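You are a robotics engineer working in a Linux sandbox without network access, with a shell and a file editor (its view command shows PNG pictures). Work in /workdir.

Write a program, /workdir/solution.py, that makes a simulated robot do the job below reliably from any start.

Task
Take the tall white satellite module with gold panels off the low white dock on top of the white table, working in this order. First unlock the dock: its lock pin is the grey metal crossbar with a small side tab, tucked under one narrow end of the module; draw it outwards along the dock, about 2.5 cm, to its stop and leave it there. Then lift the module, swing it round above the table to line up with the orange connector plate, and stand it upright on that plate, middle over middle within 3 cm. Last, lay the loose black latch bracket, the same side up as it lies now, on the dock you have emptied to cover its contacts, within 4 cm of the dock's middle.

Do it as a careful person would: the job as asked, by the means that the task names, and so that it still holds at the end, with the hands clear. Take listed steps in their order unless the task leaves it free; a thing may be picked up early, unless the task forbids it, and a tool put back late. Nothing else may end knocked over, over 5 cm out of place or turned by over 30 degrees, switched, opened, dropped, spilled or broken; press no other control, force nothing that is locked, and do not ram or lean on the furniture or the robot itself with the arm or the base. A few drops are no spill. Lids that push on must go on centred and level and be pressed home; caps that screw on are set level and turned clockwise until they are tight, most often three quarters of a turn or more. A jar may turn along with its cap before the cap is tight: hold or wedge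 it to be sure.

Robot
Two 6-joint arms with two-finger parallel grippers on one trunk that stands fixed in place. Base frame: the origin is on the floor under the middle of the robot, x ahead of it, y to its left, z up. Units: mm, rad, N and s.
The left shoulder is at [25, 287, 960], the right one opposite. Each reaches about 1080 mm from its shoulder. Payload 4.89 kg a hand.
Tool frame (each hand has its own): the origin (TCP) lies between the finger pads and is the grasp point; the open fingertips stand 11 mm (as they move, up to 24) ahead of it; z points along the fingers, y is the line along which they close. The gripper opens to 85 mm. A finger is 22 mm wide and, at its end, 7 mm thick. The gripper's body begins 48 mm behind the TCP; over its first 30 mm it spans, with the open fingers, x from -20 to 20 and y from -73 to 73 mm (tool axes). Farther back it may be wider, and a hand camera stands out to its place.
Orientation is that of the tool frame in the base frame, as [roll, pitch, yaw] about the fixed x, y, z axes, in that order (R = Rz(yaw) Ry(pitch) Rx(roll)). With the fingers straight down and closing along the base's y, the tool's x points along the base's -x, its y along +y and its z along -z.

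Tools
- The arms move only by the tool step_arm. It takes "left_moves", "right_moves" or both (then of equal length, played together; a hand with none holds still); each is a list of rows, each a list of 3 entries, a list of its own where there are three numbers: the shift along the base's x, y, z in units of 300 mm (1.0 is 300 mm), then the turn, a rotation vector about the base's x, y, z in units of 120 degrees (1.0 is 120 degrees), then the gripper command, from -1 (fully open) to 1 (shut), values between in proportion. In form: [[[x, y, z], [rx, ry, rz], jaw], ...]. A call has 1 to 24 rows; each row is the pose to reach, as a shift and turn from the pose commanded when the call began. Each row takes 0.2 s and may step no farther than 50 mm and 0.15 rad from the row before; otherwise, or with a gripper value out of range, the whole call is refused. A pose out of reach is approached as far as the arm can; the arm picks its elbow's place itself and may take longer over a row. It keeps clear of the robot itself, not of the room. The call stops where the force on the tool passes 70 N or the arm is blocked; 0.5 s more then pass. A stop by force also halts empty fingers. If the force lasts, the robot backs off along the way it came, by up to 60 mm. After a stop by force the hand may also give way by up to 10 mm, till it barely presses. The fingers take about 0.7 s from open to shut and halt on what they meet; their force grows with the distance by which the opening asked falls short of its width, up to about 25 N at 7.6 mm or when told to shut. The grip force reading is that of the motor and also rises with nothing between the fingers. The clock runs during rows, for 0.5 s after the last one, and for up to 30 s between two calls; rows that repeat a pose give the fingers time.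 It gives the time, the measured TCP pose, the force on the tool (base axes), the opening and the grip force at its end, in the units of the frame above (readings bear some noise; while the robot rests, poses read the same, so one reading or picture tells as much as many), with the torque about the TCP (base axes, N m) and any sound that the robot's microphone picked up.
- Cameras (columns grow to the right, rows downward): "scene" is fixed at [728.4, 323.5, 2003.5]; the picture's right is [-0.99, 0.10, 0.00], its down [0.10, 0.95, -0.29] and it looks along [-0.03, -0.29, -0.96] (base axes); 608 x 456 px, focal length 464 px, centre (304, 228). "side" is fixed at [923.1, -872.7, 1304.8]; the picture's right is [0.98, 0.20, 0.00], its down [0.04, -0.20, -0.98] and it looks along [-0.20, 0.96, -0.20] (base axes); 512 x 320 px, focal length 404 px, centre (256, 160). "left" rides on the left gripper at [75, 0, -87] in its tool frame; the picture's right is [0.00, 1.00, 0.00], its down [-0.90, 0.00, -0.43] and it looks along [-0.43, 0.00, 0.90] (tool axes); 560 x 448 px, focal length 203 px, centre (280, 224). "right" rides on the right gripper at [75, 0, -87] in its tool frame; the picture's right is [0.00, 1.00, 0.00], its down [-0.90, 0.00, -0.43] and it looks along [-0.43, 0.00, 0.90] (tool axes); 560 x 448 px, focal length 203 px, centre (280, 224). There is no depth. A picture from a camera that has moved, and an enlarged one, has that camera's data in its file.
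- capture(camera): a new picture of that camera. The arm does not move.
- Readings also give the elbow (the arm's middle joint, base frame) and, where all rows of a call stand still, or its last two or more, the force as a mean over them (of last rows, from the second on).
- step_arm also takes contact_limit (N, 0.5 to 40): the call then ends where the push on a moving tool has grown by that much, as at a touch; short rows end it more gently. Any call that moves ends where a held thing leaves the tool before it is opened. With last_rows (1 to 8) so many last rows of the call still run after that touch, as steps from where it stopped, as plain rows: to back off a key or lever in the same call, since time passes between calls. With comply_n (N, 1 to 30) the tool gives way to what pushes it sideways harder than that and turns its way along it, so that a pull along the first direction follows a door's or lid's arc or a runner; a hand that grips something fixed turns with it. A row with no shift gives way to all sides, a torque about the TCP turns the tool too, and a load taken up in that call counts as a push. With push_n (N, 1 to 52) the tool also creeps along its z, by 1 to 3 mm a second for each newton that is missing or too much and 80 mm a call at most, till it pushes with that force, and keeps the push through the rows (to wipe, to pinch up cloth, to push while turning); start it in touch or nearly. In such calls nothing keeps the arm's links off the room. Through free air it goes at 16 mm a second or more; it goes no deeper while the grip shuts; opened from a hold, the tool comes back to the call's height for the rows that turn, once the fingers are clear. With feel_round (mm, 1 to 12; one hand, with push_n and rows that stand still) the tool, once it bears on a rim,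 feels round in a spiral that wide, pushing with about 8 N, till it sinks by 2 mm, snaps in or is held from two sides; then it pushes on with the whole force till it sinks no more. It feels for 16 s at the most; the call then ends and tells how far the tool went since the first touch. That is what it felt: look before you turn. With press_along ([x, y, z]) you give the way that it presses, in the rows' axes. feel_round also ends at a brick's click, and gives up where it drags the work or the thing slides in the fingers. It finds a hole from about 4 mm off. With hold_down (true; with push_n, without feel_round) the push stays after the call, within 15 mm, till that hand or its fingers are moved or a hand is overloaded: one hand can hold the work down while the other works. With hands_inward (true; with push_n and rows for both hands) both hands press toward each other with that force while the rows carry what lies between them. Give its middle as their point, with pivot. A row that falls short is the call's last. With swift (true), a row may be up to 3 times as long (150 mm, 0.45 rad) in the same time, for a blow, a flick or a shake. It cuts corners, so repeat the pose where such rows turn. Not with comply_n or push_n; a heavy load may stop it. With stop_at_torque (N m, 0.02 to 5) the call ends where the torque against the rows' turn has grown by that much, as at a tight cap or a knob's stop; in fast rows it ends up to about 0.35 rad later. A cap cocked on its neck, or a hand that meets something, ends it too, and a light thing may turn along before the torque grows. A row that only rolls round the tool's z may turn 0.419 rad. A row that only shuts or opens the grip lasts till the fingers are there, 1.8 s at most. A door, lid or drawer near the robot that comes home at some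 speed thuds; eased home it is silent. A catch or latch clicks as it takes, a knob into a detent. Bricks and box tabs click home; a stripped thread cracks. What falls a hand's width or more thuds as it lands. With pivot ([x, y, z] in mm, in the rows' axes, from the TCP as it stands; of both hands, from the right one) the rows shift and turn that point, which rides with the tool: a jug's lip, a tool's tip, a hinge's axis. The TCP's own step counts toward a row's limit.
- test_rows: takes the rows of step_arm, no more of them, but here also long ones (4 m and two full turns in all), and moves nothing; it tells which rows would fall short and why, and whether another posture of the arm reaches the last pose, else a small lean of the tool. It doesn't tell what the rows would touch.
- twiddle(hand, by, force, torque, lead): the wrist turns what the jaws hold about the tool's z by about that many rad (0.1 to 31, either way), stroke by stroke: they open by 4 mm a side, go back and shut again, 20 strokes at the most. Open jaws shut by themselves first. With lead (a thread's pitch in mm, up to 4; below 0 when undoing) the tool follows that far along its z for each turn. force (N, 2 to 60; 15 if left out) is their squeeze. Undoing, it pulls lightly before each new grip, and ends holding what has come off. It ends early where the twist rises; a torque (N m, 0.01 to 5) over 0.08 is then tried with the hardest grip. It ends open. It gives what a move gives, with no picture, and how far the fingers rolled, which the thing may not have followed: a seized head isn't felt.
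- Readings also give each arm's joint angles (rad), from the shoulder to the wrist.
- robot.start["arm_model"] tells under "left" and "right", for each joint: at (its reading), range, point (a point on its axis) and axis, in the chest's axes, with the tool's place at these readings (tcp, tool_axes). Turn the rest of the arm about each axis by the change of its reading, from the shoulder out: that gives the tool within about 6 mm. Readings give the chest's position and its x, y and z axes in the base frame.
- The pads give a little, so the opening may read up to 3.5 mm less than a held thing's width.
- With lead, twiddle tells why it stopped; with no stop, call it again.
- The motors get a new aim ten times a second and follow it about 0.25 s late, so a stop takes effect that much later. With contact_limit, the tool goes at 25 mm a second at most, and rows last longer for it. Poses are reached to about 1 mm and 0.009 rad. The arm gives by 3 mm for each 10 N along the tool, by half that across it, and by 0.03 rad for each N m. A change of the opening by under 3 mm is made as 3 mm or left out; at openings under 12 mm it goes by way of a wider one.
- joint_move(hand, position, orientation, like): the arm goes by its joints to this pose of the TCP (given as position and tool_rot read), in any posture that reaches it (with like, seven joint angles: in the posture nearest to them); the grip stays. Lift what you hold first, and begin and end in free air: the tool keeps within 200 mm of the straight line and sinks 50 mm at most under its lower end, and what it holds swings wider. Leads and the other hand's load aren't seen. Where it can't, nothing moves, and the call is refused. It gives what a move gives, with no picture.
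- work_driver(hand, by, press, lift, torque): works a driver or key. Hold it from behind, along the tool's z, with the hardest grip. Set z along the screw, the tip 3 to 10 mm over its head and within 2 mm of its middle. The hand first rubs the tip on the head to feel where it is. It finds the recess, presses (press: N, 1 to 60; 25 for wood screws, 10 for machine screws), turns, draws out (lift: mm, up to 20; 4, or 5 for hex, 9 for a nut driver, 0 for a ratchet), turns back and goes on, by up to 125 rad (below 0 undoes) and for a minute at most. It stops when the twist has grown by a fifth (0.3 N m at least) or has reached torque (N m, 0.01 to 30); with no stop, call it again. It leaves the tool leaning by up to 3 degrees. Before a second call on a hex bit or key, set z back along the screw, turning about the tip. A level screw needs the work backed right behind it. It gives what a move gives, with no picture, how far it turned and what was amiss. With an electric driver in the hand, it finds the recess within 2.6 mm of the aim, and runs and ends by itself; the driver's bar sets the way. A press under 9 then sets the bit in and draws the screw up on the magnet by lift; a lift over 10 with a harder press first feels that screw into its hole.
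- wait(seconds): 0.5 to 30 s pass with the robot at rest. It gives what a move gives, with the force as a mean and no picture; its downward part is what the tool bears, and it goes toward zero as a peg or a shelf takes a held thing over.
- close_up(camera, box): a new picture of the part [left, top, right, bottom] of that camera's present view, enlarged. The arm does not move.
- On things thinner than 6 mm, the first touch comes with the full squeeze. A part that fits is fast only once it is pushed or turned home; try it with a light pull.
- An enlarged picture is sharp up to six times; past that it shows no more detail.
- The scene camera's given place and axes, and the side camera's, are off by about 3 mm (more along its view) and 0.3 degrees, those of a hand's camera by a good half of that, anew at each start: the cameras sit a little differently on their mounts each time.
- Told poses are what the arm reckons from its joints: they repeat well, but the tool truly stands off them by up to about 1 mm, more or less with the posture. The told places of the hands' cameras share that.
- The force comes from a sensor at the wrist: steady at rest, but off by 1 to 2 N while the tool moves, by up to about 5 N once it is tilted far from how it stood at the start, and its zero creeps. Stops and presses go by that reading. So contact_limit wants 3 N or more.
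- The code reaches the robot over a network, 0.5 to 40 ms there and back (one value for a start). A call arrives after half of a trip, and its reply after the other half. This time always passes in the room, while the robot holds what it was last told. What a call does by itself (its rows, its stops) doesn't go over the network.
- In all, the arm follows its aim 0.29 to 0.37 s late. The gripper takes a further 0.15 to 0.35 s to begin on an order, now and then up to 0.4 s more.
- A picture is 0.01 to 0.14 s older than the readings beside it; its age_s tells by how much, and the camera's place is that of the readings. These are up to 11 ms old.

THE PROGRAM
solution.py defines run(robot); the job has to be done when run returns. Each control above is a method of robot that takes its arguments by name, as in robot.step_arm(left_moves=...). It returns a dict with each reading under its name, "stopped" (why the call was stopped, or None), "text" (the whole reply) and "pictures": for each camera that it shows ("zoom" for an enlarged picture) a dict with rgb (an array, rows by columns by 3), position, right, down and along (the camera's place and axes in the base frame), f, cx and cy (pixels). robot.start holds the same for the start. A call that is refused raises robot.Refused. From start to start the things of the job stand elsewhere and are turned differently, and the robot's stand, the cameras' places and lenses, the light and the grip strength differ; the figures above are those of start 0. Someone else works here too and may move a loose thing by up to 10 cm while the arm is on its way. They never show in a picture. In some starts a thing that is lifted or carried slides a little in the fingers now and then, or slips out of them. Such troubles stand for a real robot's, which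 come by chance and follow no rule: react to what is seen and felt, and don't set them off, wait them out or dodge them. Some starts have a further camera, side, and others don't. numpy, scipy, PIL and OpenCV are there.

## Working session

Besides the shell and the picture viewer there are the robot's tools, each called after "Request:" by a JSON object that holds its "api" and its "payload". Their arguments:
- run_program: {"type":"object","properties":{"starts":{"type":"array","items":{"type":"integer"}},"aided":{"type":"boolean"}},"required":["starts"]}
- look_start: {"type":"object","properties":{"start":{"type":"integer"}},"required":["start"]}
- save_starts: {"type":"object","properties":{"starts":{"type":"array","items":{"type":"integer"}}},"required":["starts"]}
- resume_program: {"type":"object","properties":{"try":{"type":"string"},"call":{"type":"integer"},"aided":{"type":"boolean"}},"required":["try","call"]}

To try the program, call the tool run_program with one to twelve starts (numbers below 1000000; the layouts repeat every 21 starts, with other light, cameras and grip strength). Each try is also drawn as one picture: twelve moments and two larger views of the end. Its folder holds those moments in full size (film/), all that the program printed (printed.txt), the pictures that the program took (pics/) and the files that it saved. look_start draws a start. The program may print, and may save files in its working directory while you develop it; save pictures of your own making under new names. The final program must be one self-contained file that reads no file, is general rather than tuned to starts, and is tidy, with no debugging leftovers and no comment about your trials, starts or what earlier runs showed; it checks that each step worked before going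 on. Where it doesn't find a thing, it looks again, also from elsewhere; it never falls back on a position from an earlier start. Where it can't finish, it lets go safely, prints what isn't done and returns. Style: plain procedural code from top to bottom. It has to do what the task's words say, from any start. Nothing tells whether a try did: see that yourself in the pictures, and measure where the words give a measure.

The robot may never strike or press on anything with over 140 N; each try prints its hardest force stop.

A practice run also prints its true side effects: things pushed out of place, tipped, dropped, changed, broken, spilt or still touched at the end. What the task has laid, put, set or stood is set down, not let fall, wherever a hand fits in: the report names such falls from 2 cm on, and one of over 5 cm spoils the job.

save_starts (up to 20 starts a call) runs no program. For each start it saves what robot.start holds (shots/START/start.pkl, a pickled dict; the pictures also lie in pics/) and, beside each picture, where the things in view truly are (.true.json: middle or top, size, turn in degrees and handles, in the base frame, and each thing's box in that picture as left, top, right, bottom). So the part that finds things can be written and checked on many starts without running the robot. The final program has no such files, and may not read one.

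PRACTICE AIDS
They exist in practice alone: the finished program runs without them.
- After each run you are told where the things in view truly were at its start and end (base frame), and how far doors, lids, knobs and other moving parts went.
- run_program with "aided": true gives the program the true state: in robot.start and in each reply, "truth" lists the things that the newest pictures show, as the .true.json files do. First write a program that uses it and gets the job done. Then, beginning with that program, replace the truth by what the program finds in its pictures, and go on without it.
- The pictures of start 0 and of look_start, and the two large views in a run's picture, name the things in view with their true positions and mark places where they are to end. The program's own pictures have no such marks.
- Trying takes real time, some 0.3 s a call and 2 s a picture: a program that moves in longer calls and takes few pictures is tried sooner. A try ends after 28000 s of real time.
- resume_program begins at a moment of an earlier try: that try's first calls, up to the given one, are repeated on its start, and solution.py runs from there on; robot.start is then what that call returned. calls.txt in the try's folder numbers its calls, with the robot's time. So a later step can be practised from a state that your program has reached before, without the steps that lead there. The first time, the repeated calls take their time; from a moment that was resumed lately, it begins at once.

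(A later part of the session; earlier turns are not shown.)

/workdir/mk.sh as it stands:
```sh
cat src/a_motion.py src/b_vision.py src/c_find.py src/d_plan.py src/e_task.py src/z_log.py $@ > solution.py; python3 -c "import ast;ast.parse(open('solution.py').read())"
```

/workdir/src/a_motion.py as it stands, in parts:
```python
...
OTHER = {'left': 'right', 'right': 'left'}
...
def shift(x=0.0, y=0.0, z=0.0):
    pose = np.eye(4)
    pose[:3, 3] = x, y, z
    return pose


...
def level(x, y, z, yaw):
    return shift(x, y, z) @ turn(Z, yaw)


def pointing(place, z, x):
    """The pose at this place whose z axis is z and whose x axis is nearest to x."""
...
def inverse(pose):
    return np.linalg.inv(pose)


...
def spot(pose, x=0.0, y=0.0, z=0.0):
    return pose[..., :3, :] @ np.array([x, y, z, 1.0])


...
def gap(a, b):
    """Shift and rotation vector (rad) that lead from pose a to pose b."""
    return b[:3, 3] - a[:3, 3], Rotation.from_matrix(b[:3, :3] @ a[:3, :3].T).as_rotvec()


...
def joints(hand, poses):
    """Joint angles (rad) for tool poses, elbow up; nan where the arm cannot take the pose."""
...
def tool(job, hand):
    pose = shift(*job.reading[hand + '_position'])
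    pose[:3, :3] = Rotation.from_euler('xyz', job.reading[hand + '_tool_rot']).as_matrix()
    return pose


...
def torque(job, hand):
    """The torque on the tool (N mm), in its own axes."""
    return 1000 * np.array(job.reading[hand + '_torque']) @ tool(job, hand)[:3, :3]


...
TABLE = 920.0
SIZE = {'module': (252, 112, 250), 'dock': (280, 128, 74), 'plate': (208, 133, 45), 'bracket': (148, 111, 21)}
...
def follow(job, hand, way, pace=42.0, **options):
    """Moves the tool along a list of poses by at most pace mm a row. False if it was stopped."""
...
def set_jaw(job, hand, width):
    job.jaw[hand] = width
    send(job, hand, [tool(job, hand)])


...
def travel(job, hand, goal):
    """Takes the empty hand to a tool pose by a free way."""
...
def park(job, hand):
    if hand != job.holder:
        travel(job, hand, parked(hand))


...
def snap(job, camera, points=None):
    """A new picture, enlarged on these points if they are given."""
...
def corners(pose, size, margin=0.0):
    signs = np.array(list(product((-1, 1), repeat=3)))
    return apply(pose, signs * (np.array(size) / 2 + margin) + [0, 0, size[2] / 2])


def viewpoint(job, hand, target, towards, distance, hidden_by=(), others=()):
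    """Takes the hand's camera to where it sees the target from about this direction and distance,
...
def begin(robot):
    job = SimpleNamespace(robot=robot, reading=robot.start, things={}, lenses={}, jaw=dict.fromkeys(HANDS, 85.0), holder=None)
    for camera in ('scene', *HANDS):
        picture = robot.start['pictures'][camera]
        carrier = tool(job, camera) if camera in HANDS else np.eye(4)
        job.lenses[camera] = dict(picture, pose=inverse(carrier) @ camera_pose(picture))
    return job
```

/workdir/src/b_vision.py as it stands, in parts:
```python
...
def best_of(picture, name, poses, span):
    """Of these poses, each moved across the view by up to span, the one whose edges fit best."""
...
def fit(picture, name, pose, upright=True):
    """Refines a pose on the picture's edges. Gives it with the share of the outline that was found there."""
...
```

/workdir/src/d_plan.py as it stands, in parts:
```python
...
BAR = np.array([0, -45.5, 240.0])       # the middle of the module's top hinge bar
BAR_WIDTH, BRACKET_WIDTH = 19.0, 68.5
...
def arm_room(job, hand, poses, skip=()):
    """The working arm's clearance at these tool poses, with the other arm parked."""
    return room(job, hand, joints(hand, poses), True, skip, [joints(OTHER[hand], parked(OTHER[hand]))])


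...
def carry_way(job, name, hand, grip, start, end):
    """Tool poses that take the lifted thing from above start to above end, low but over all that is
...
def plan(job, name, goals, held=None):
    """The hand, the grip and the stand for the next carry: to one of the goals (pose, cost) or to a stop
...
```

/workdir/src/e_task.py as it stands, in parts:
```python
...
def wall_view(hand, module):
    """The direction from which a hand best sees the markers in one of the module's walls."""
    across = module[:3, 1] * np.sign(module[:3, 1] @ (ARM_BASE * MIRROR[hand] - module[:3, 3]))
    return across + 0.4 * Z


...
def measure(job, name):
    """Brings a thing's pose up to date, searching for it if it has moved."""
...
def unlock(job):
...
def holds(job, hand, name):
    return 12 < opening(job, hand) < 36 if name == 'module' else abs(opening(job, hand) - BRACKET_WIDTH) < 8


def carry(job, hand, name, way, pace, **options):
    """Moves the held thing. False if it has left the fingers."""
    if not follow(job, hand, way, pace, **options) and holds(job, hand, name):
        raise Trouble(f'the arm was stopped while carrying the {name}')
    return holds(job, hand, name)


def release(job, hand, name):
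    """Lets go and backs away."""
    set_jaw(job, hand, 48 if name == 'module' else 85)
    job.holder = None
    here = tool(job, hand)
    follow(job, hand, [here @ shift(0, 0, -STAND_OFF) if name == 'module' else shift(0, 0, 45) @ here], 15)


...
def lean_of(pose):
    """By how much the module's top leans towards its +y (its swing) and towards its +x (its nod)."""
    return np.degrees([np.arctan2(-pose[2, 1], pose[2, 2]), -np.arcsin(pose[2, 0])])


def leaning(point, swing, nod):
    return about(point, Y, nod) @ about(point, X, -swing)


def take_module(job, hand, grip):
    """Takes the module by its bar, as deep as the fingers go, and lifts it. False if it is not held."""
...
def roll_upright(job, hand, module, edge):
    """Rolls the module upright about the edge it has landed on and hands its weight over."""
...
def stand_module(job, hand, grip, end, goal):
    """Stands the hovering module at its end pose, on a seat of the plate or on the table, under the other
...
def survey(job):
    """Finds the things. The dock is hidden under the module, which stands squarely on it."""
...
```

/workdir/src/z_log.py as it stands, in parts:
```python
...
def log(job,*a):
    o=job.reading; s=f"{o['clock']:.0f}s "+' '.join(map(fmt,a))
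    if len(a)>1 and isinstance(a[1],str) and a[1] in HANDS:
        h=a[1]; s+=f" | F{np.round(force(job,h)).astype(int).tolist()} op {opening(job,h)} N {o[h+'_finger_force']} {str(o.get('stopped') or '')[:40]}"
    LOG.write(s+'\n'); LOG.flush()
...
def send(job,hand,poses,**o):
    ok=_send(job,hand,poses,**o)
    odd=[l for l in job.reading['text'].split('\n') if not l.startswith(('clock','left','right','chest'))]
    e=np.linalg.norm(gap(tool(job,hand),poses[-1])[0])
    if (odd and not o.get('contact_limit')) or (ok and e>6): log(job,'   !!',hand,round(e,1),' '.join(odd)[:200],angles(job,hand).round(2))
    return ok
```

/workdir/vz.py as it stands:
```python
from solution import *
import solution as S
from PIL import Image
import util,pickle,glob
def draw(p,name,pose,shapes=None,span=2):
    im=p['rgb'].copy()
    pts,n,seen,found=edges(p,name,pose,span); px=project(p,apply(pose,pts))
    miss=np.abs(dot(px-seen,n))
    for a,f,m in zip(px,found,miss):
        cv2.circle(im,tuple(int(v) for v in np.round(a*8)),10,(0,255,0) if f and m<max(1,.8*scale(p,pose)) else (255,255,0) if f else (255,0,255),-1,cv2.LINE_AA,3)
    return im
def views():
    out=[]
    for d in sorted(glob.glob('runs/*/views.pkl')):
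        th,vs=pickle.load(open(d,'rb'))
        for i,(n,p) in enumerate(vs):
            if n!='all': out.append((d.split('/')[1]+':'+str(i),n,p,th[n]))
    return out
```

```bash
cd /workdir/runs && for s in 324 329; do echo == $s; cut -c1-170 034_start$s/log.txt | grep -v -e 'tab ' -e pull1 -e pull2 -e locate| head -70; done; echo == 334; cut -c1-170 034_start334/log.txt | tail -42 | head -20
```

```text
== 324
11s inspect module right [891.3 -402.4 973.7 yaw -107.4 sw 0.1 nod -0.1] 1.00
28s inspect module right [891.3 -402.5 973.8 yaw -107.2 sw 0.2 nod -0.1] 1.00
28s module on plate [504.8 36.8 55.0 yaw -26.3 sw -0.0 nod -0.0]
37s inspect plate left [773.4 85.2 922.4 yaw -80.8 sw -0.0 nod -0.1] 0.95
37s plan (np.float64(35.56), [('r', (35, -10))]) 0 [784.4 86.0 947.0 yaw -80.8 sw -0.0 nod -0.0]
54s deep right [ 0.5  0.5 -0.9] | F[1, 0, 2] op 32.6 N 0.6 stopped in row 9 (right hand): the force
55s bar shut right | F[-2, 0, 2] op 28.2 N 21.0 
58s release right | F[1, 0, 3] op 0.0 N 16.4 stopped in row 14 (right hand): the held
64s inspect module right [869.6 -394.4 968.4 yaw -98.4 sw 14.3 nod 5.1] 0.21
64s inspect askew module right [742.2 -410.3 1038.5 yaw 78.7 sw -34.3 nod 19.5] 0.31
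100s inspect module right [867.0 -496.2 934.9 yaw 76.0 sw -1.5 nod 16.1] 0.00
100s inspect askew module right [780.0 -422.0 980.6 yaw -97.5 sw 47.2 nod 9.7] 0.46
141s inspect module right [863.4 -500.4 942.4 yaw 73.0 sw -1.3 nod 17.4] 0.00
141s inspect askew module right [802.0 -437.5 970.5 yaw 81.3 sw -41.5 nod -3.1] 0.40
147s STOPPED the module could not be measured
== 329
11s inspect module right [890.3 -541.9 974.4 yaw -107.5 sw 0.3 nod 0.1] 1.00
29s inspect module right [890.4 -541.2 974.0 yaw -107.3 sw 0.3 nod 0.1] 1.00
29s module on plate [-395.8 368.0 55.0 yaw 115.5 sw -0.0 nod -0.0]
33s inspect plate right [851.3 0.7 921.8 yaw 137.0 sw 0.0 nod -0.2] 0.85
33s plan (np.float64(85.25999999999999), [('r', (30, 40))]) 1 [852.1 1.4 964.0 yaw -43.0 sw -0.0 nod -0.0]
55s deep right [-1.1  1.4 -3. ] | F[0, 1, 3] op 32.0 N 0.2 stopped in row 12 (right hand): the forc
56s bar shut right | F[2, 0, 6] op 26.4 N 25.8 
62s    !! right 117.40 heard: thud stopped in row 6 (right hand): the held thing left the tool; the commanded pose is now the measured one [-0.02  0.55  0.82  1.74  2.35 
62s release right | F[-1, 0, 2] op 0.0 N 21.6 stopped in row 6 (right hand): the held 
65s    !! right 0.80 heard: thud, thud [-0.02  0.55  0.82  1.75  2.35 -1.35] | F[0, 0, 2] op 48.0 N 0.0 
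69s inspect module right [883.3 -546.2 971.2 yaw -105.7 sw 7.1 nod 4.5] 0.29
69s inspect askew module right [719.5 -565.5 1047.7 yaw 96.1 sw -39.4 nod 16.7] 0.31
169s inspect module left [527.4 263.6 969.5 yaw -134.4 sw -2.8 nod 5.5] 0.00
169s inspect askew module left [344.1 326.7 1066.8 yaw -146.0 sw 28.5 nod -39.5] 0.19
290s inspect module left [546.0 288.0 989.1 yaw -130.8 sw -3.0 nod 12.1] 0.00
290s inspect askew module left [461.3 374.9 1062.2 yaw -138.1 sw 47.2 nod 18.7] 0.21
375s STOPPED the module could not be measured
== 334
151s bracket on dock [-93.5 -146.9 0.0 yaw -159.2 sw -0.0 nod -0.0]
151s plan (np.float64(20.0), [('r', 40)]) 13 [895.7 92.9 993.0 yaw 72.5 sw -0.0 nod -0.0]
164s last look right [0.5 3.4 -1.9 yaw -0.1 sw -0.0 nod -0.0] 0.88 | F[1, -2, 2] op 85.1 N 0.0 
168s early touch right [  0.    0.1 -10.3] | F[1, -2, 2] op 85.1 N 0.0 stopped in row 8 (right hand): the force
178s locate bracket scene [783.1 228.7 919.1 yaw 93.0 sw -0.0 nod -0.0] 0.92
183s inspect bracket left [784.1 226.3 917.7 yaw 93.3 sw -0.2 nod 0.0] 0.87
183s bracket on dock [-93.8 -146.5 0.0 yaw -159.3 sw -0.0 nod -0.0]
183s plan (np.float64(20.0), [('r', 40)]) 13 [895.7 92.9 993.0 yaw 72.5 sw -0.0 nod -0.0]
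196s last look right [0.6 3.5 -1.1 yaw -0.1 sw 0.0 nod -0.0] 0.88 | F[1, -3, 2] op 85.1 N 0.1 
201s early touch right [  0.6   0.  -10. ] | F[1, -2, 2] op 85.1 N 0.1 stopped in row 8 (right hand): the force
210s locate bracket scene [783.1 228.7 919.1 yaw 93.0 sw -0.0 nod -0.0] 0.94
215s inspect bracket left [782.3 226.0 916.8 yaw 93.4 sw -0.2 nod 0.1] 0.85
215s bracket on dock [-92.9 -148.1 0.0 yaw -159.1 sw -0.0 nod -0.0]
215s plan (np.float64(20.0), [('r', 40)]) 13 [895.7 92.9 993.0 yaw 72.5 sw -0.0 nod -0.0]
229s last look right [1.0 2.3 -1.0 yaw -0.2 sw 0.0 nod -0.1] 0.88 | F[1, -3, 1] op 85.1 N 0.1 
233s early touch right [-0.5 -0.3 -9.4] | F[-1, -3, 3] op 85.1 N 0.0 stopped in row 8 (right hand): the force
243s locate bracket scene [783.1 228.7 919.2 yaw 93.0 sw -0.0 nod -0.0] 0.93
249s inspect bracket left [784.1 226.2 917.3 yaw 93.3 sw -0.2 nod 0.1] 0.90
249s bracket on dock [-93.6 -146.5 0.0 yaw -159.2 sw -0.0 nod -0.0]
249s plan (np.float64(20.0), [('r', 40)]) 13 [895.7 92.9 993.0 yaw 72.5 sw -0.0 nod -0.0]
```

View /workdir/runs/034_start330/film.png

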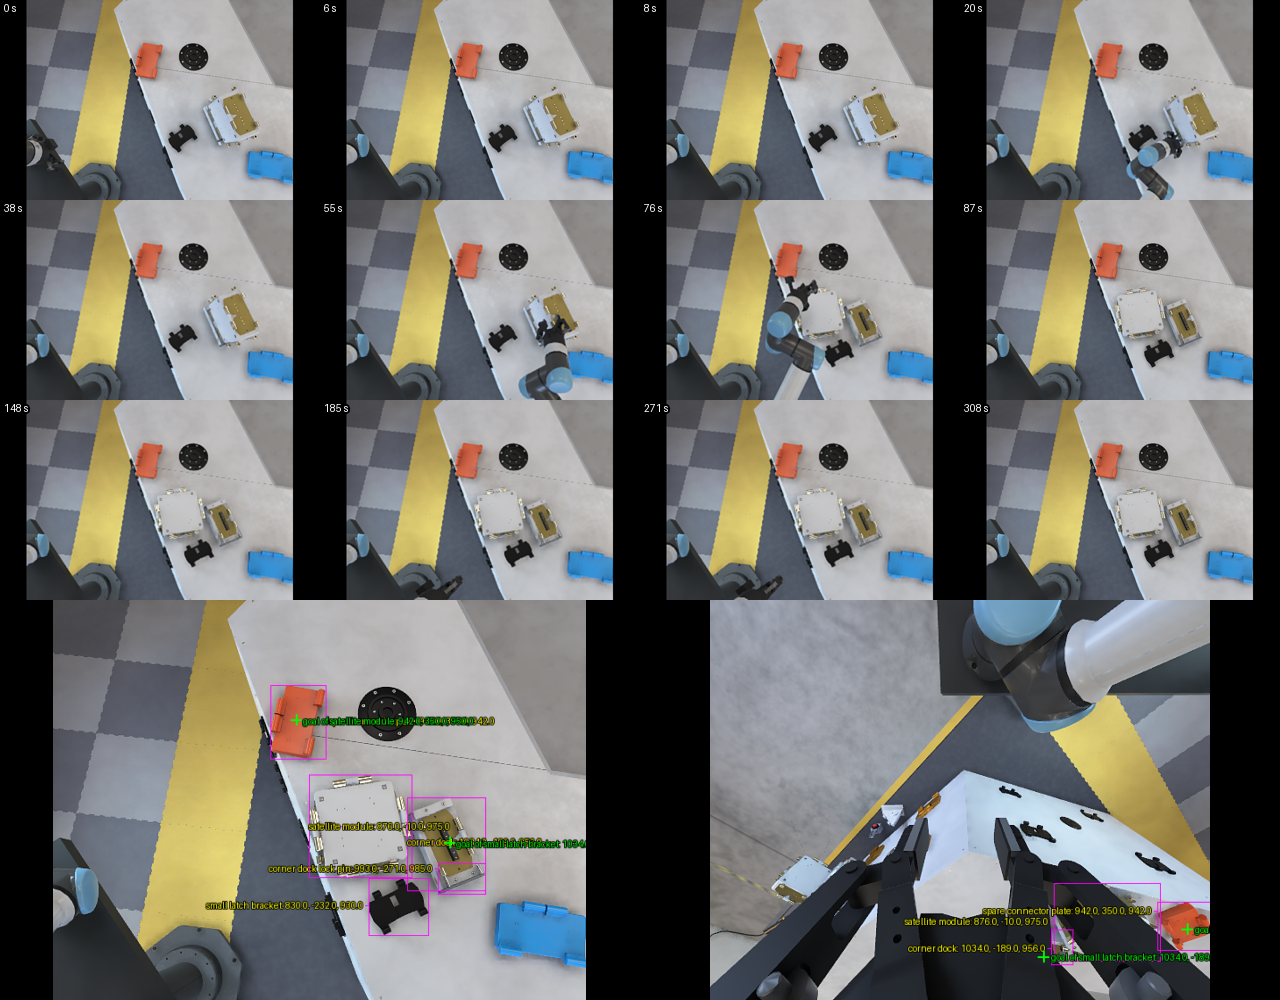

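View /workdir/runs/034_start324/film.png

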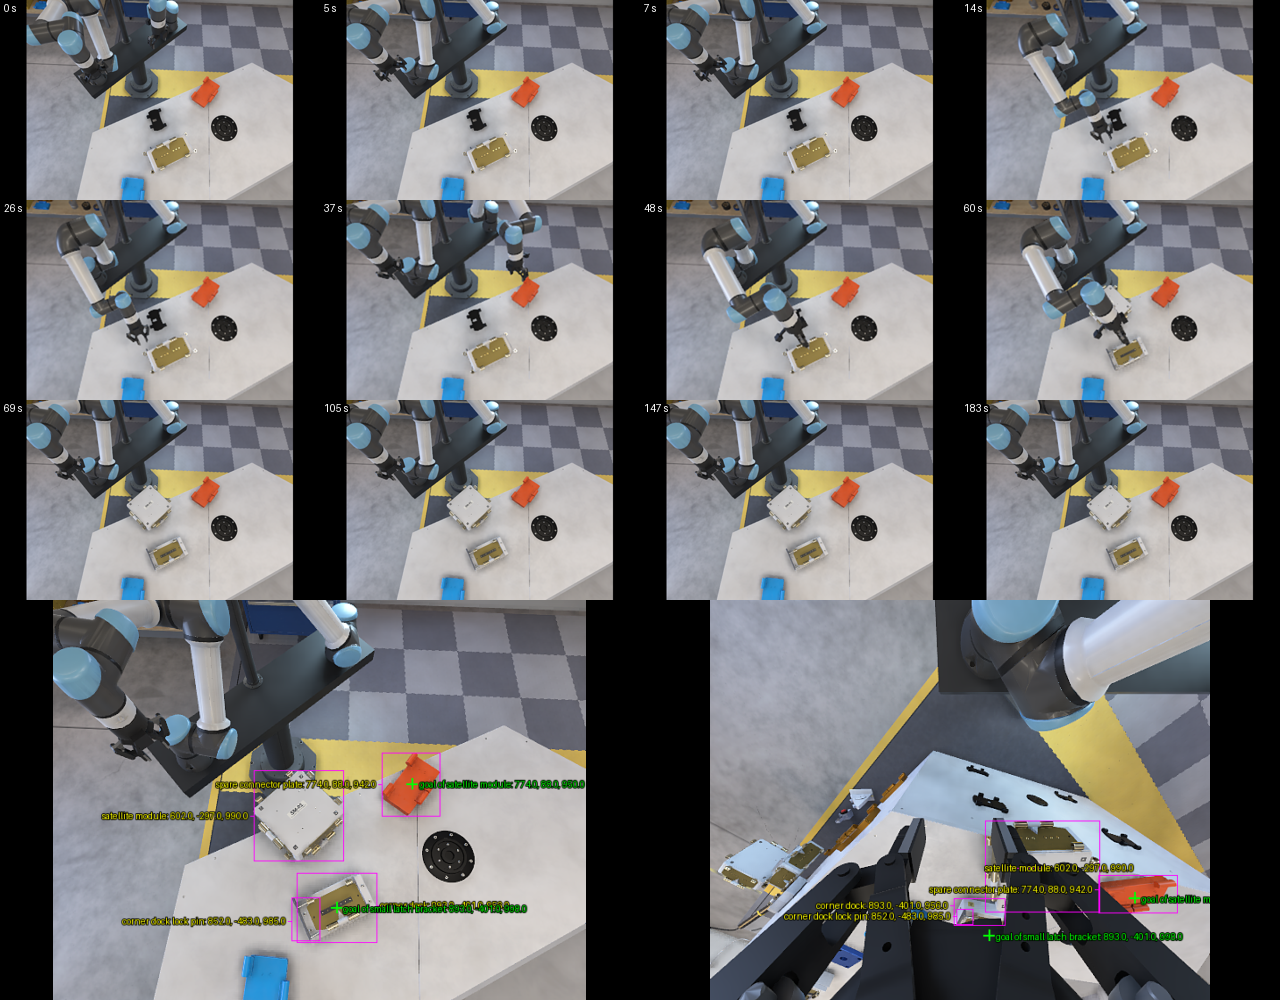

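```bash
cd /workdir/runs && grep -l "left the tool" */calls.txt */log.txt 2>/dev/null | head -40; echo; for f in 03[1-4]_*/log.txt; do awk -v f=$f '/ plan /{p=$0} /shut/{s=$0} /held/{ if (!(s in seen)) {seen[s]=1; print f; print "   " substr(p,1,100); print "   " substr(s,1,70); print "   " substr($0,1,110)} }' $f; done; head -c 1500 034_start324/calls.txt
```

```text
028_start22/log.txt
028_start5/log.txt
031_start327/log.txt
032_start320/log.txt
032_start322/log.txt
034_start329/log.txt
034_start330/log.txt
034_start331/log.txt

031_start320/log.txt
   35s plan (np.float64(4.16), [('l', (20, 0))]) 0 [481.8 585.3 947.0 yaw -52.6 sw -0.0 nod -0.0]
   49s bar shut left | F[2, 0, 4] op 23.8 N 45.3 
   51s release left | F[1, 0, 0] op 0.0 N 36.7 stopped in row 10 (left hand): the held 
031_start320/log.txt
   63s plan (np.float64(4.16), [('l', (20, 0))]) 0 [483.4 585.9 947.0 yaw -52.6 sw -0.0 nod -0.0]
   77s bar shut left | F[0, 0, 3] op 23.8 N 45.2 
   79s release left | F[0, 0, 0] op 0.0 N 32.2 stopped in row 9 (left hand): the held t
031_start327/log.txt
   113s plan (np.float64(0.0), [('r', 0)]) 13 [893.1 -259.7 993.0 yaw 72.7 sw -0.0 nod -0.0]
   125s waist shut right | F[0, 0, 0] op 68.4 N 37.2 
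   139s    !! right 11.40 stopped in row 14 (right hand): the held thing left the tool; the commanded pose is now
032_start320/log.txt
   179s plan (np.float64(0.3125), [('l', 5)]) 13 [812.9 447.7 993.0 yaw 117.7 sw -0.0 nod -0.0]
   191s waist shut left | F[2, 0, 6] op 68.3 N 43.9 
   201s    !! left 2.60 hardest press of base, trunk or arm so far: 55 N stopped in row 17 (left hand): the held 
032_start322/log.txt
   107s plan (np.float64(0.0), [('r', 0)]) 13 [817.5 -472.3 993.0 yaw 72.5 sw -0.0 nod -0.0]
   150s waist shut right | F[0, 0, 0] op 68.8 N 34.6 
   152s    !! right 0.70 stopped in row 5 (right hand): the held thing left the tool; the commanded pose is now t
032_start322/log.txt
   293s plan (np.float64(0.0), [('r', 0)]) 13 [817.5 -472.3 993.0 yaw 72.5 sw -0.0 nod -0.0]
   304s waist shut right | F[0, 0, 0] op 68.4 N 34.3 
   306s    !! right 0.80 stopped in row 5 (right hand): the held thing left the tool; the commanded pose is now t
032_start322/log.txt
   382s plan (np.float64(0.0), [('r', 0)]) 13 [817.5 -472.3 993.0 yaw 72.5 sw -0.0 nod -0.0]
   393s waist shut right | F[-1, 0, 3] op 68.4 N 34.5 
   397s    !! right 38.00 stopped in row 8 (right hand): the held thing left the tool; the commanded pose is now 
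032_start322/log.txt
   409s plan (np.float64(0.0), [('r', 0)]) 13 [817.5 -472.3 993.0 yaw 72.5 sw -0.0 nod -0.0]
   449s waist shut right | F[0, 0, 0] op 68.4 N 34.7 
   451s    !! right 0.50 stopped in row 5 (right hand): the held thing left the tool; the commanded pose is now t
032_start322/log.txt
   465s plan (np.float64(0.0), [('r', 0)]) 13 [817.5 -472.3 993.0 yaw 72.5 sw -0.0 nod -0.0]
   506s waist shut right | F[-1, 0, 3] op 68.8 N 34.9 
   507s    !! right 8.10 stopped in row 6 (right hand): the held thing left the tool; the commanded pose is now t
032_start322/log.txt
   465s plan (np.float64(0.0), [('r', 0)]) 13 [817.5 -472.3 993.0 yaw 72.5 sw -0.0 nod -0.0]
   534s waist shut right | F[0, 0, 1] op 68.8 N 35.2 
   544s    !! right 0.50 stopped in row 17 (right hand): the held thing left the tool; the commanded pose is now 
033_start315/log.txt
   41s plan (np.float64(47.6971559160275), [('r', (30, -20)), ('l', (20, 0))]) None [841.9 66.1 920.0 y
   61s bar shut right | F[0, 0, 4] op 25.6 N 41.7 
   64s release right | F[1, -1, -1] op 0.0 N 30.8 stopped in row 11 (right hand): the held
034_start324/log.txt
   37s plan (np.float64(35.56), [('r', (35, -10))]) 0 [784.4 86.0 947.0 yaw -80.8 sw -0.0 nod -0.0]
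   55s bar shut right | F[-2, 0, 2] op 28.2 N 21.0 
   58s release right | F[1, 0, 3] op 0.0 N 16.4 stopped in row 14 (right hand): the held
034_start329/log.txt
   33s plan (np.float64(85.25999999999999), [('r', (30, 40))]) 1 [852.1 1.4 964.0 yaw -43.0 sw -0.0 nod
   56s bar shut right | F[2, 0, 6] op 26.4 N 25.8 
   62s    !! right 117.40 heard: thud stopped in row 6 (right hand): the held thing left the tool; the commanded 
034_start330/log.txt
   42s plan (np.float64(148.6967382423602), [('r', (35, -40)), ('l', (15, -30))]) None [910.9 75.8 920.
   61s bar shut right | F[-2, 0, 0] op 26.0 N 23.4 
   74s    !! right 24.50 stopped in row 16 (right hand): the held thing left the tool; the commanded pose is now 
034_start331/log.txt
   105s plan (np.float64(4.16), [('l', (20, 0))]) 0 [750.4 182.9 947.0 yaw -171.0 sw -0.0 nod -0.0]
   120s bar shut left | F[-1, 3, 2] op 23.5 N 39.7 
   126s    !! left 66.00 stopped in row 5 (left hand): the held thing left the tool; the commanded pose is now th
1 4.0 s step_arm
2 5.4 s step_arm
3 5.5 s capture
4 5.8 s close_up
5 6.8 s step_arm
6 6.8 s capture
7 7.2 s close_up
8 7.3 s capture
9 7.6 s close_up
10 7.7 s capture
11 11.3 s step_arm
12 11.3 s close_up
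13 13.6 s step_arm
14 15.1 s step_arm
15 17.2 s step_arm
16 18.4 s step_arm
17 20.5 s step_arm
18 22.7 s step_arm
19 24.2 s step_arm
20 25.9 s step_arm
21 28.5 s step_arm
22 28.6 s close_up
23 31.9 s step_arm
24 36.9 s step_arm
25 36.9 s close_up
26 42.9 s step_arm
27 46.7 s step_arm
28 48.1 s step_arm
29 49.8 s step_arm
30 51.3 s step_arm
31 53.7 s step_arm
32 55.0 s step_arm
33 58.2 s step_arm
34 59.9 s step_arm
35 61.7 s step_arm
36 64.0 s step_arm
37 64.0 s close_up
38 69.1 s step_arm
39 69.1 s capture
40 69.5 s close_up
41 69.6 s close_up
42 69.7 s close_up
43 70.1 s close_up
44 70.2 s close_up
45 70.3 s close_up
46 70.8 s close_up
47 70.9 s close_up
48 71.0 s close_up
49 71.5 s close_up
50 71.6 s close_up
51 71.7 s close_up
52 100.1 s step_arm
53 100.1 s close_up
54 104.8 s step_arm
55 104.9 s capture
56 105.2 s close_up
57 105.4 s close_up
58 105.5 s close_up
59 106.0 s close_up
60 106.1 s close_up
61 106.2 s close_up
62 106.7 s close_up
63 106.9 s close_up
64 107.0 s close_up
65 107.6 s close_up
66 107.8 s close_up
67 108.0 s close_up
68 141.2 s step_arm
69 141.3 s close_up
70 147.4 s step_arm
71 147.4 s capture
72 147.9 s close_up
73 148.1 s close_up
74 148.3 s close_up
75 149.1 s close_up
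76 149.2 s close_up
77 149.4 s close_up
78 150.0 s close_up
79 150.3 s close_
```

```bash
cd /workdir && cat src/x_grip.py; cat t3.py; cat shots/0/pics/*scene.true.json 2>/dev/null | head -c 1800; ls shots/0 shots/0/pics
```

```text
TESTS=[(20,0),(15,20),(20,-30),(20,40),(25,-40),(15,-40),(30,30),(20,-50),(10,0),(10,30)]
def deep(job,hand,g,pose):
    follow(job, hand, [pose @ shift(0, 0, -15)], 20); job.tare=torque(job,hand)
    follow(job, hand, [pose@shift(0,0,-2)], 4, contact_limit=5)
    a=np.radians(g.label[0]); set_jaw(job,hand,19*(np.cos(a)+np.sin(a))+6)
    f0=force(job,hand); inward=Y*np.sin(a)-Z*np.cos(a); M=pose@inverse(g.pose)
    follow(job, hand, [shift(*(M[:3,:3]@inward*9))@pose], 1, contact_limit=3)
    log(job,'deep',hand,round(inward@M[:3,:3].T@gap(pose,tool(job,hand))[0],1),((force(job,hand)-f0)@M[:3,:3]).round(1))
    set_jaw(job,hand,0); log(job,'shut',hand,((force(job,hand)-f0)@M[:3,:3]).round(1))
def run(robot):
    job=begin(robot)
    for h in HANDS: park(job,h)
    locate(job,'module',(975,)); locate(job,'plate'); locate(job,'bracket'); clutter(job)
    M=measure(job,'module')
    job.things['dock']=level(*M[:2,3],TABLE,yaw_of(M))
    unlock(job)
    hand='left'
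    end=job.things['dock']@level(-235,-235,0,0)
    for n,lab in enumerate([(25,0)]+TESTS):
        ks=[k for k,g in enumerate(GRIPS['module']) if g.label==lab and np.isfinite(grip_costs('module',hand,[job.things['module']],'take')[0,k]+grip_costs('module',hand,[end],'put')[0,k])]
        if not ks: log(job,'skip',lab); continue
        g=GRIPS['module'][ks[0]]; log(job,'=== TEST',lab)
        start=job.things['module']
        def inhand(tag):
            m,_=watch(job,hand,g.pose,False)
            if m is not None:
                up=tool(job,hand)@inverse(g.pose)
                log(job,'   '+tag,hand,(spot(inverse(up)@m,*BAR)-BAR).round(1),'sw',round(swing_of(m),1),'felt',round(swing_felt(job,hand,g),1),'nod',round(np.degrees(np.arcsin(m[2,0])),1))
        back,pose,*_=start@np.array(g.take); job.jaw[hand]=48
        park(job,'right')
        travel(job,hand,back)
        if n: viewpoint(job,'right',spot(end,0,0,120),wall_view('right',end),430,others=joints(hand,start@np.array(g.put)))
        deep(job,hand,g,pose)
        if n==0:
            ok=carry(job,hand,'module',[shift(0,0,30)@pose,lifted('module',start)@g.pose],5) and carry(job,hand,'module',carry_way(job,'module',hand,g.pose,lifted('module',start),hovering('module',end)),10); log(job,'carried',hand)
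        else:
            inhand('shut')
            ok=carry(job,hand,'module',[shift(0,0,36)@pose],5)
            if ok: inhand('lifted')
            here=tool(job,hand)
            for pace in (12,):
                for d in (start[:3,0]*40+start[:3,1]*0,start[:3,1]*50):
                    ok=ok and carry(job,hand,'module',[shift(*d)@here],pace) and carry(job,hand,'module',[here],pace)
                if ok: inhand(f'shaken{pace}')
        if ok: ok=stand_module(job,hand,g,end,None)
        if not ok and holds(job,hand,'module'): log(job,'give up'); return
        if not ok: log(job,'LOST',hand)
        withdraw(job,hand,'module')
        measure(job,'module')
from vz import *
import time,sys
NAMES={'module':'satellite module','dock':'corner dock','plate':'spare connector plate','bracket':'small latch bracket'}
def mkjob(i,N=21):
    s=util.start(i); T=util.truth(i)
    job=begin(SimpleNamespace(start=s,capture=lambda camera:s))
    job.things={k:level(*T[n]['centre'][:2],T[n]['foot_top_z'][0],T[n]['yaw']) for k,n in NAMES.items()}
    job.grips={'module':module_grips(N),'bracket':bracket_grips()}
    clutter(job); return job
def sim(job):
    line=[]; ok=True
    for name,ref,G in (('module','plate',SEATS),('bracket','dock',BEDS)):
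        for leg in range(3):
            try: hand,grip,end,goal=plan(job,name,[(job.things[ref]@p,c) for p,c in G])
            except Trouble as e: line.append('NO '+name); return line,False
            rel=inverse(job.things['dock'])@end
            line.append(f"{name[0]}:{hand[0]}{grip.label} c{job.note[0]:.0f} ->"+(f"goal{wrap(yaw_of(G[goal][0])):.0f}" if goal is not None else f"({rel[0,3]:.0f},{rel[1,3]:.0f},{yaw_of(rel):.0f})"))
            job.things[name]=end
            if goal is not None: break
    return line,True
def one(a):
    t=time.time(); line,ok=sim(mkjob(*a)); return f"{a[0]} {' | '.join(line)} {time.time()-t:.0f}s"
if __name__=='__main__':
    from multiprocessing import Pool
    for N in map(float,sys.argv[1:] or [21]):
        print('N',N)
        for l in Pool().map(one,[(i,N) for i in range(21)]): print(l)
{"time_s": 0.0, "things": [{"name": "corner dock lock pin", "centre": [930.0, -175.0, 985.0], "handles": [[872.0, -178.0, 992.0]], "moves": "slides", "axis": [0.3, 0.95, 0.0], "now": 26.0, "shut_open": [0.0, 26.0], "box": [215, 157, 229, 163]}, {"name": "satellite module", "centre": [963.0, -118.0, 1100.0], "size": [250.0, 110.0, 250.0], "yaw": -107.0, "tilt": 0, "foot_top_z": [975.0, 1225.0], "box": [117, 95, 220, 234]}, {"name": "spare connector plate", "centre": [848.0, 316.0, 942.0], "size": [208.0, 133.0, 45.0], "yaw": -91.0, "tilt": 0, "foot_top_z": [920.0, 964.0], "box": [219, 324, 285, 429]}, {"name": "small latch bracket", "centre": [738.0, -164.0, 930.0], "size": [148.0, 111.0, 21.0], "yaw": 56.0, "tilt": 0, "foot_top_z": [920.0, 940.0], "box": [254, 144, 314, 202]}, {"name": "corner dock", "centre": [963.0, -118.0, 956.0], "size": [220.0, 124.0, 73.0], "yaw": -107.0, "tilt": 0, "foot_top_z": [920.0, 993.0], "box": [152, 152, 228, 243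]}]}shots/0:
pics
start.pkl

shots/0/pics:
000_left.json
000_left.png
000_left.true.json
000_right.json
000_right.png
000_right.true.json
000_scene.json
000_scene.png
000_scene.true.json
000_side.json
000_side.png
000_side.true.json
```

```bash
cd /workdir && cat > src/x_grip.py <<'EOF'

TESTS=[(20,0,0),(10,0,0),(5,0,0),(0,0,0),(15,0,8),(20,0,10),(30,0,12),(35,0,15),(30,0,0),(35,0,0),(45,0,18)]
def mkgrip(slant,lean,side):
    a, b = np.radians([slant, lean])
    inward = Y * np.sin(a) - Z * np.cos(a)
    z = inward * np.cos(b) + X * np.sin(b)
    tip = BAR + inward * (9 + 0.25 * slant - 11 * abs(np.sin(b))) + X * 11 * np.sin(2 * b)
    pose = pointing(tip - 24 * z, z, side * X)
    return SimpleNamespace(pose=pose,inward=inward,width=BAR_WIDTH*(np.cos(a)+np.sin(a)),put=[pose@shift(0,0,-65),pose])
def run(robot):
    job=begin(robot)
    survey(job); unlock(job)
    end=job.things['dock']@level(-235,-235,0,0)
    hand,grip,end,goal=plan(job,'module',[(end,0)])
    start=job.things['module']; park(job,OTHER[hand]); job.grip=grip
    take_module(job,hand,grip); carry(job,hand,'module',carry_way(job,'module',hand,grip,start,end),10)
    stand_module(job,hand,grip,end,None); release(job,hand,'module')
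    other=OTHER[hand]
    for slant,lean,rho in TESTS:
        M=measure(job,'module')
        gs=[g for g in (mkgrip(slant,lean,s) for s in (1,-1)) if arm_room(job,hand,M@np.array(g.put),['bracket']).min()>0]
        if not gs: log(job,'skip',slant); continue
        g=gs[0]; log(job,'=== TEST',(slant,lean,rho))
        def inhand(tag):
            up=tool(job,hand)@inverse(g.pose)
            picture=snap(job,other,corners(up,SIZE['module'],45))
            m,share=fit(picture,'module',best_of(picture,'module',[up@leaning(BAR,s,0) for s in range(-4,30,2)],9),upright=False)
            log(job,'   '+tag,hand,(spot(inverse(up)@m,*BAR)-BAR).round(1),'sw',round(lean_of(m)[0],1),'nod',round(lean_of(m)[1],1),'low',round(spot(m,0,54,0)[2]-TABLE,1),round(share,2))
            return m
        back,pose=M@np.array(g.put); job.jaw[hand]=48
        park(job,other); travel(job,hand,back)
        viewpoint(job,other,spot(M,0,0,120),wall_view(other,M),430,others=joints(hand,M@np.array(g.put)))
        follow(job,hand,[pose@shift(0,0,-20)],20); job.tare=torque(job,hand)
        follow(job,hand,[pose@shift(0,0,-6)],4,contact_limit=5)
        set_jaw(job,hand,g.width+6)
        follow(job,hand,[shift(*M[:3,:3]@g.inward*5)@pose],1,contact_limit=3)
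        log(job,'deep',hand,round(g.inward@M[:3,:3].T@gap(pose,tool(job,hand))[0],1))
        set_jaw(job,hand,0); job.holder=hand
        inhand('shut')
        here=tool(job,hand)
        way=[M@leaning((0,54,0),rho*k,0)@inverse(M)@here for k in np.linspace(0,1,6)]
        ok=carry(job,hand,'module',way+[shift(0,0,8+28*(1-rho/22))@way[-1]],4)
        if ok: m=inhand('lifted')
        here=tool(job,hand)
        for d in (M[:3,0]*40,M[:3,1]*50):
            ok=ok and carry(job,hand,'module',[shift(*d)@here],12) and carry(job,hand,'module',[here],12)
        if ok: m=inhand('shaken')
        if ok:
            send(job,hand,[shift(0,0,z)@here for z in (20,0,20,0,20,0)]); ok=holds(job,hand,'module')
        if ok:
            m=inhand('jerked')
            follow(job,hand,[shift(0,0,-50)@here],2,contact_limit=4)
            roll_upright(job,hand,tool(job,hand)@inverse(here)@m,(0,54,0))
            job.things['module']=M
        else: log(job,'LOST',hand)
        release(job,hand,'module')
EOF
sh mk.sh src/x_grip.py
```

```text
(no output)
```

Request:
{"api": "run_program", "payload": {"starts": [190]}}

```text
start 190: the program crashed; ended at 307 s after 123 calls; force stops 0; side effects: module tipped; module on the floor; module was dropped, not set down; satellite module was let fall 97 cm into its place; picture: runs/035_start190/film.png
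truly, at the start (base frame, mm): corner dock lock pin middle [859.0, 36.0, 985.0], slid to 26.0 (shut 0.0, open 26.0); satellite module middle [892.0, 94.0, 1100.0], turned -107.0 degrees; spare connector plate middle [812.0, 670.0, 942.0], turned -78.0 degrees; small latch bracket middle [699.0, 144.0, 930.0], turned -107.0 degrees; corner dock middle [892.0, 94.0, 956.0], turned -107.0 degrees
truly, at the end (base frame, mm): corner dock lock pin middle [852.0, 12.0, 985.0], slid to 0.0 (shut 0.0, open 26.0); satellite module middle [347.0, 510.0, 60.0], turned -106.0 degrees; spare connector plate middle [812.0, 670.0, 942.0], turned -78.0 degrees; small latch bracket middle [699.0, 144.0, 930.0], turned -107.0 degrees; corner dock middle [892.0, 94.0, 956.0], turned -107.0 degrees
truly, parts that move: corner dock lock pin slides from 0 (shut) to 26 (open) mm: 26 at the start, -0 to 26 on the way, 0 at the end; corner dock contact block slides from 0 (shut) to 3 (open) mm: -0 at the start, -0 to -0 on the way, -0 at the end
Traceback (most recent call last):
  File "solution.py", line 1235, in run
    M=measure(job,'module')
  File "solution.py", line 861, in measure
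    locate(job, name)
    ~~~~~~^^^^^^^^^^^
  File "solution.py", line 622, in locate
    raise Trouble(f'the {name} was not found')
<run_path>.Trouble: the module was not found
```

```bash
cd /workdir && grep -v -e locate -e 'tab ' -e pull runs/035_start190/log.txt | cut -c1-150 | sed 's/stopped in row/row/' | head -70
```

```text
12s inspect module left [889.7 92.7 976.2 yaw -107.2 sw 0.2 nod -0.3] 1.00
42s deep left [-0.1  1.6 -2.6] | F[0, 0, 0] op 31.9 N 0.3 row 13 (left hand): the force
43s bar shut left | F[2, 0, 4] op 24.5 N 20.6 
62s watch module left [691.9 399.9 966.9 yaw -107.3 sw 10.7 nod -0.5] 0.97 felt 6.10
62s miss left [ -0.1  45.7 -22.9] 0.10 | F[0, -1, -14] op 26.0 N 21.0 
66s watch module left [735.2 386.7 943.7 yaw -107.3 sw 10.9 nod -0.5] 0.99 felt 10.74
66s miss left [-0.1  0.5  0.5] 0.10 | F[0, 0, -14] op 26.0 N 21.0 
69s touch left -12.50 | F[0, -1, -13] op 26.0 N 21.2 row 9 (left hand): the force 
69s watch module left [736.5 387.1 931.1 yaw -107.3 sw 10.7 nod -0.4] 0.98 felt 11.13
73s rolled left | F[1, 0, -10] op 26.0 N 20.1 
75s pressed left | F[0, -1, -9] op 26.0 N 20.8 row 7 (left hand): the force 
88s inspect module left [732.0 387.5 921.4 yaw -106.7 sw 0.5 nod -0.2] 1.00
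88s === TEST (20, 0, 0)
108s deep left 1.90 | F[0, 0, 1] op 30.7 N 0.2 row 13 (left hand): the force
109s    shut left [-0.9  0.2  0.8] sw 0.10 nod -0.10 low 0.50 0.95 | F[2, 0, 3] op 23.6 N 20.5 
112s    lifted left [-1.6  1.3 -2.8] sw 15.10 nod -0.40 low 13.40 0.98 | F[0, 0, -14] op 26.0 N 20.7 
120s    shaken left [-0.9  0.9 -2.5] sw 15.30 nod -0.20 low 13.70 0.98 | F[1, 0, -14] op 26.0 N 20.8 
122s    jerked left [-1.1  1.6 -3.1] sw 17.60 nod -0.50 low 12.10 0.98 | F[0, 0, -14] op 26.4 N 21.0 
128s rolled left | F[1, 2, -6] op 26.4 N 20.8 
130s pressed left | F[1, 0, -8] op 26.4 N 20.7 row 8 (left hand): the force 
134s    !! left 0.40 heard: thud [-0.51 -0.32  1.88  2.06  1.12  0.88] | F[0, 0, 0] op 48.0 N 0.1 
142s inspect module left [738.6 368.5 928.1 yaw -103.7 sw -0.0 nod -0.0] 0.00
142s inspect askew module left [595.0 400.3 981.3 yaw 85.8 sw -27.2 nod 15.2] 0.21
```

View /workdir/runs/035_start190/film.png

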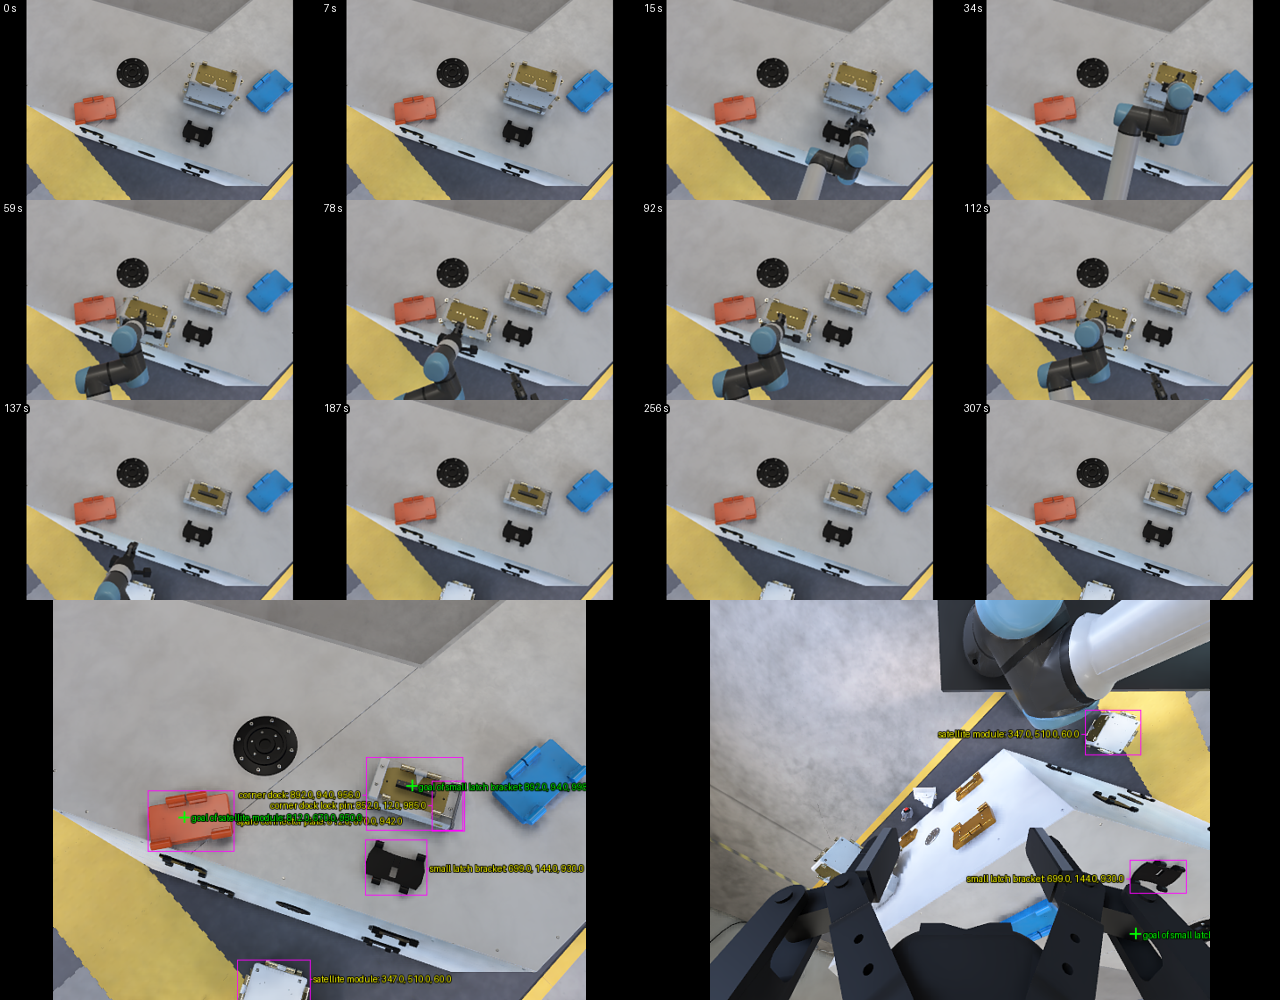

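```bash
cd /workdir && python3 - <<'EOF'
s=open('src/x_grip.py').read()
s=s.replace("level(-235,-235,0,0)\n    hand","level(-255,-170,0,0)\n    hand")
s=s.replace("""        way=[M@leaning((0,54,0),rho*k,0)@inverse(M)@here for k in np.linspace(0,1,6)]
        ok=carry(job,hand,'module',way+[shift(0,0,8+28*(1-rho/22))@way[-1]],4)""",
"""        th=max(rho,10)
        way=[M@leaning((0,54,0),th*k,0)@leaning(BAR,(rho-th)*k,0)@inverse(M)@here for k in np.linspace(0,1,6)]
        ok=carry(job,hand,'module',way+[shift(0,0,18)@way[-1]],4)""")
s=s.replace("""            follow(job,hand,[shift(0,0,-50)@here],2,contact_limit=4)""",
"""            d=spot(end,0,54,0)-spot(m,0,54,0); d[2]=0
            follow(job,hand,[shift(*d)@here],8)
            follow(job,hand,[shift(0,0,-50)@tool(job,hand)],2,contact_limit=4)""")
s=s.replace("TESTS=[(20,0,0),","TESTS=[(20,0,10),").replace("(15,0,8),(20,0,10),","(15,0,8),(10,0,8),")
s=s.replace("job.things['module']=M\n","job.things['module']=end\n")
open('src/x_grip.py','w').write(s)
EOF
sh mk.sh src/x_grip.py
```

```text
(no output)
```

Request:
{"api": "run_program", "payload": {"starts": [190]}}

```text
start 190: the program crashed; ended at 279 s after 140 calls; force stops 0; side effects: module is still touched; picture: runs/036_start190/film.png
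truly, at the start (base frame, mm): corner dock lock pin middle [859.0, 36.0, 985.0], slid to 26.0 (shut 0.0, open 26.0); satellite module middle [892.0, 94.0, 1100.0], turned -107.0 degrees; spare connector plate middle [812.0, 670.0, 942.0], turned -78.0 degrees; small latch bracket middle [699.0, 144.0, 930.0], turned -107.0 degrees; corner dock middle [892.0, 94.0, 956.0], turned -107.0 degrees
truly, at the end (base frame, mm): corner dock lock pin middle [852.0, 12.0, 985.0], slid to 0.0 (shut 0.0, open 26.0); satellite module middle [811.0, 325.0, 1066.0], turned -113.0 degrees; spare connector plate middle [812.0, 670.0, 942.0], turned -78.0 degrees; small latch bracket middle [699.0, 144.0, 930.0], turned -107.0 degrees; corner dock middle [892.0, 94.0, 956.0], turned -107.0 degrees; corner dock contact block middle [892.0, 94.0, 984.0], slid to -0.0 (shut 0.0, open 3.0)
truly, parts that move: corner dock lock pin slides from 0 (shut) to 26 (open) mm: 26 at the start, -0 to 26 on the way, 0 at the end; corner dock contact block slides from 0 (shut) to 3 (open) mm: -0 at the start, -0 to -0 on the way, -0 at the end
Traceback (most recent call last):
  File "solution.py", line 1262, in run
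    ok=ok and carry(job,hand,'module',[shift(*d)@here],12) and carry(job,hand,'module',[here],12)
              ~~~~~^^^^^^^^^^^^^^^^^^^^^^^^^^^^^^^^^^^^^^^
  File "solution.py", line 922, in carry
    raise Trouble(f'the arm was stopped while carrying the {name}')
<run_path>.Trouble: the arm was stopped while carrying the module
```

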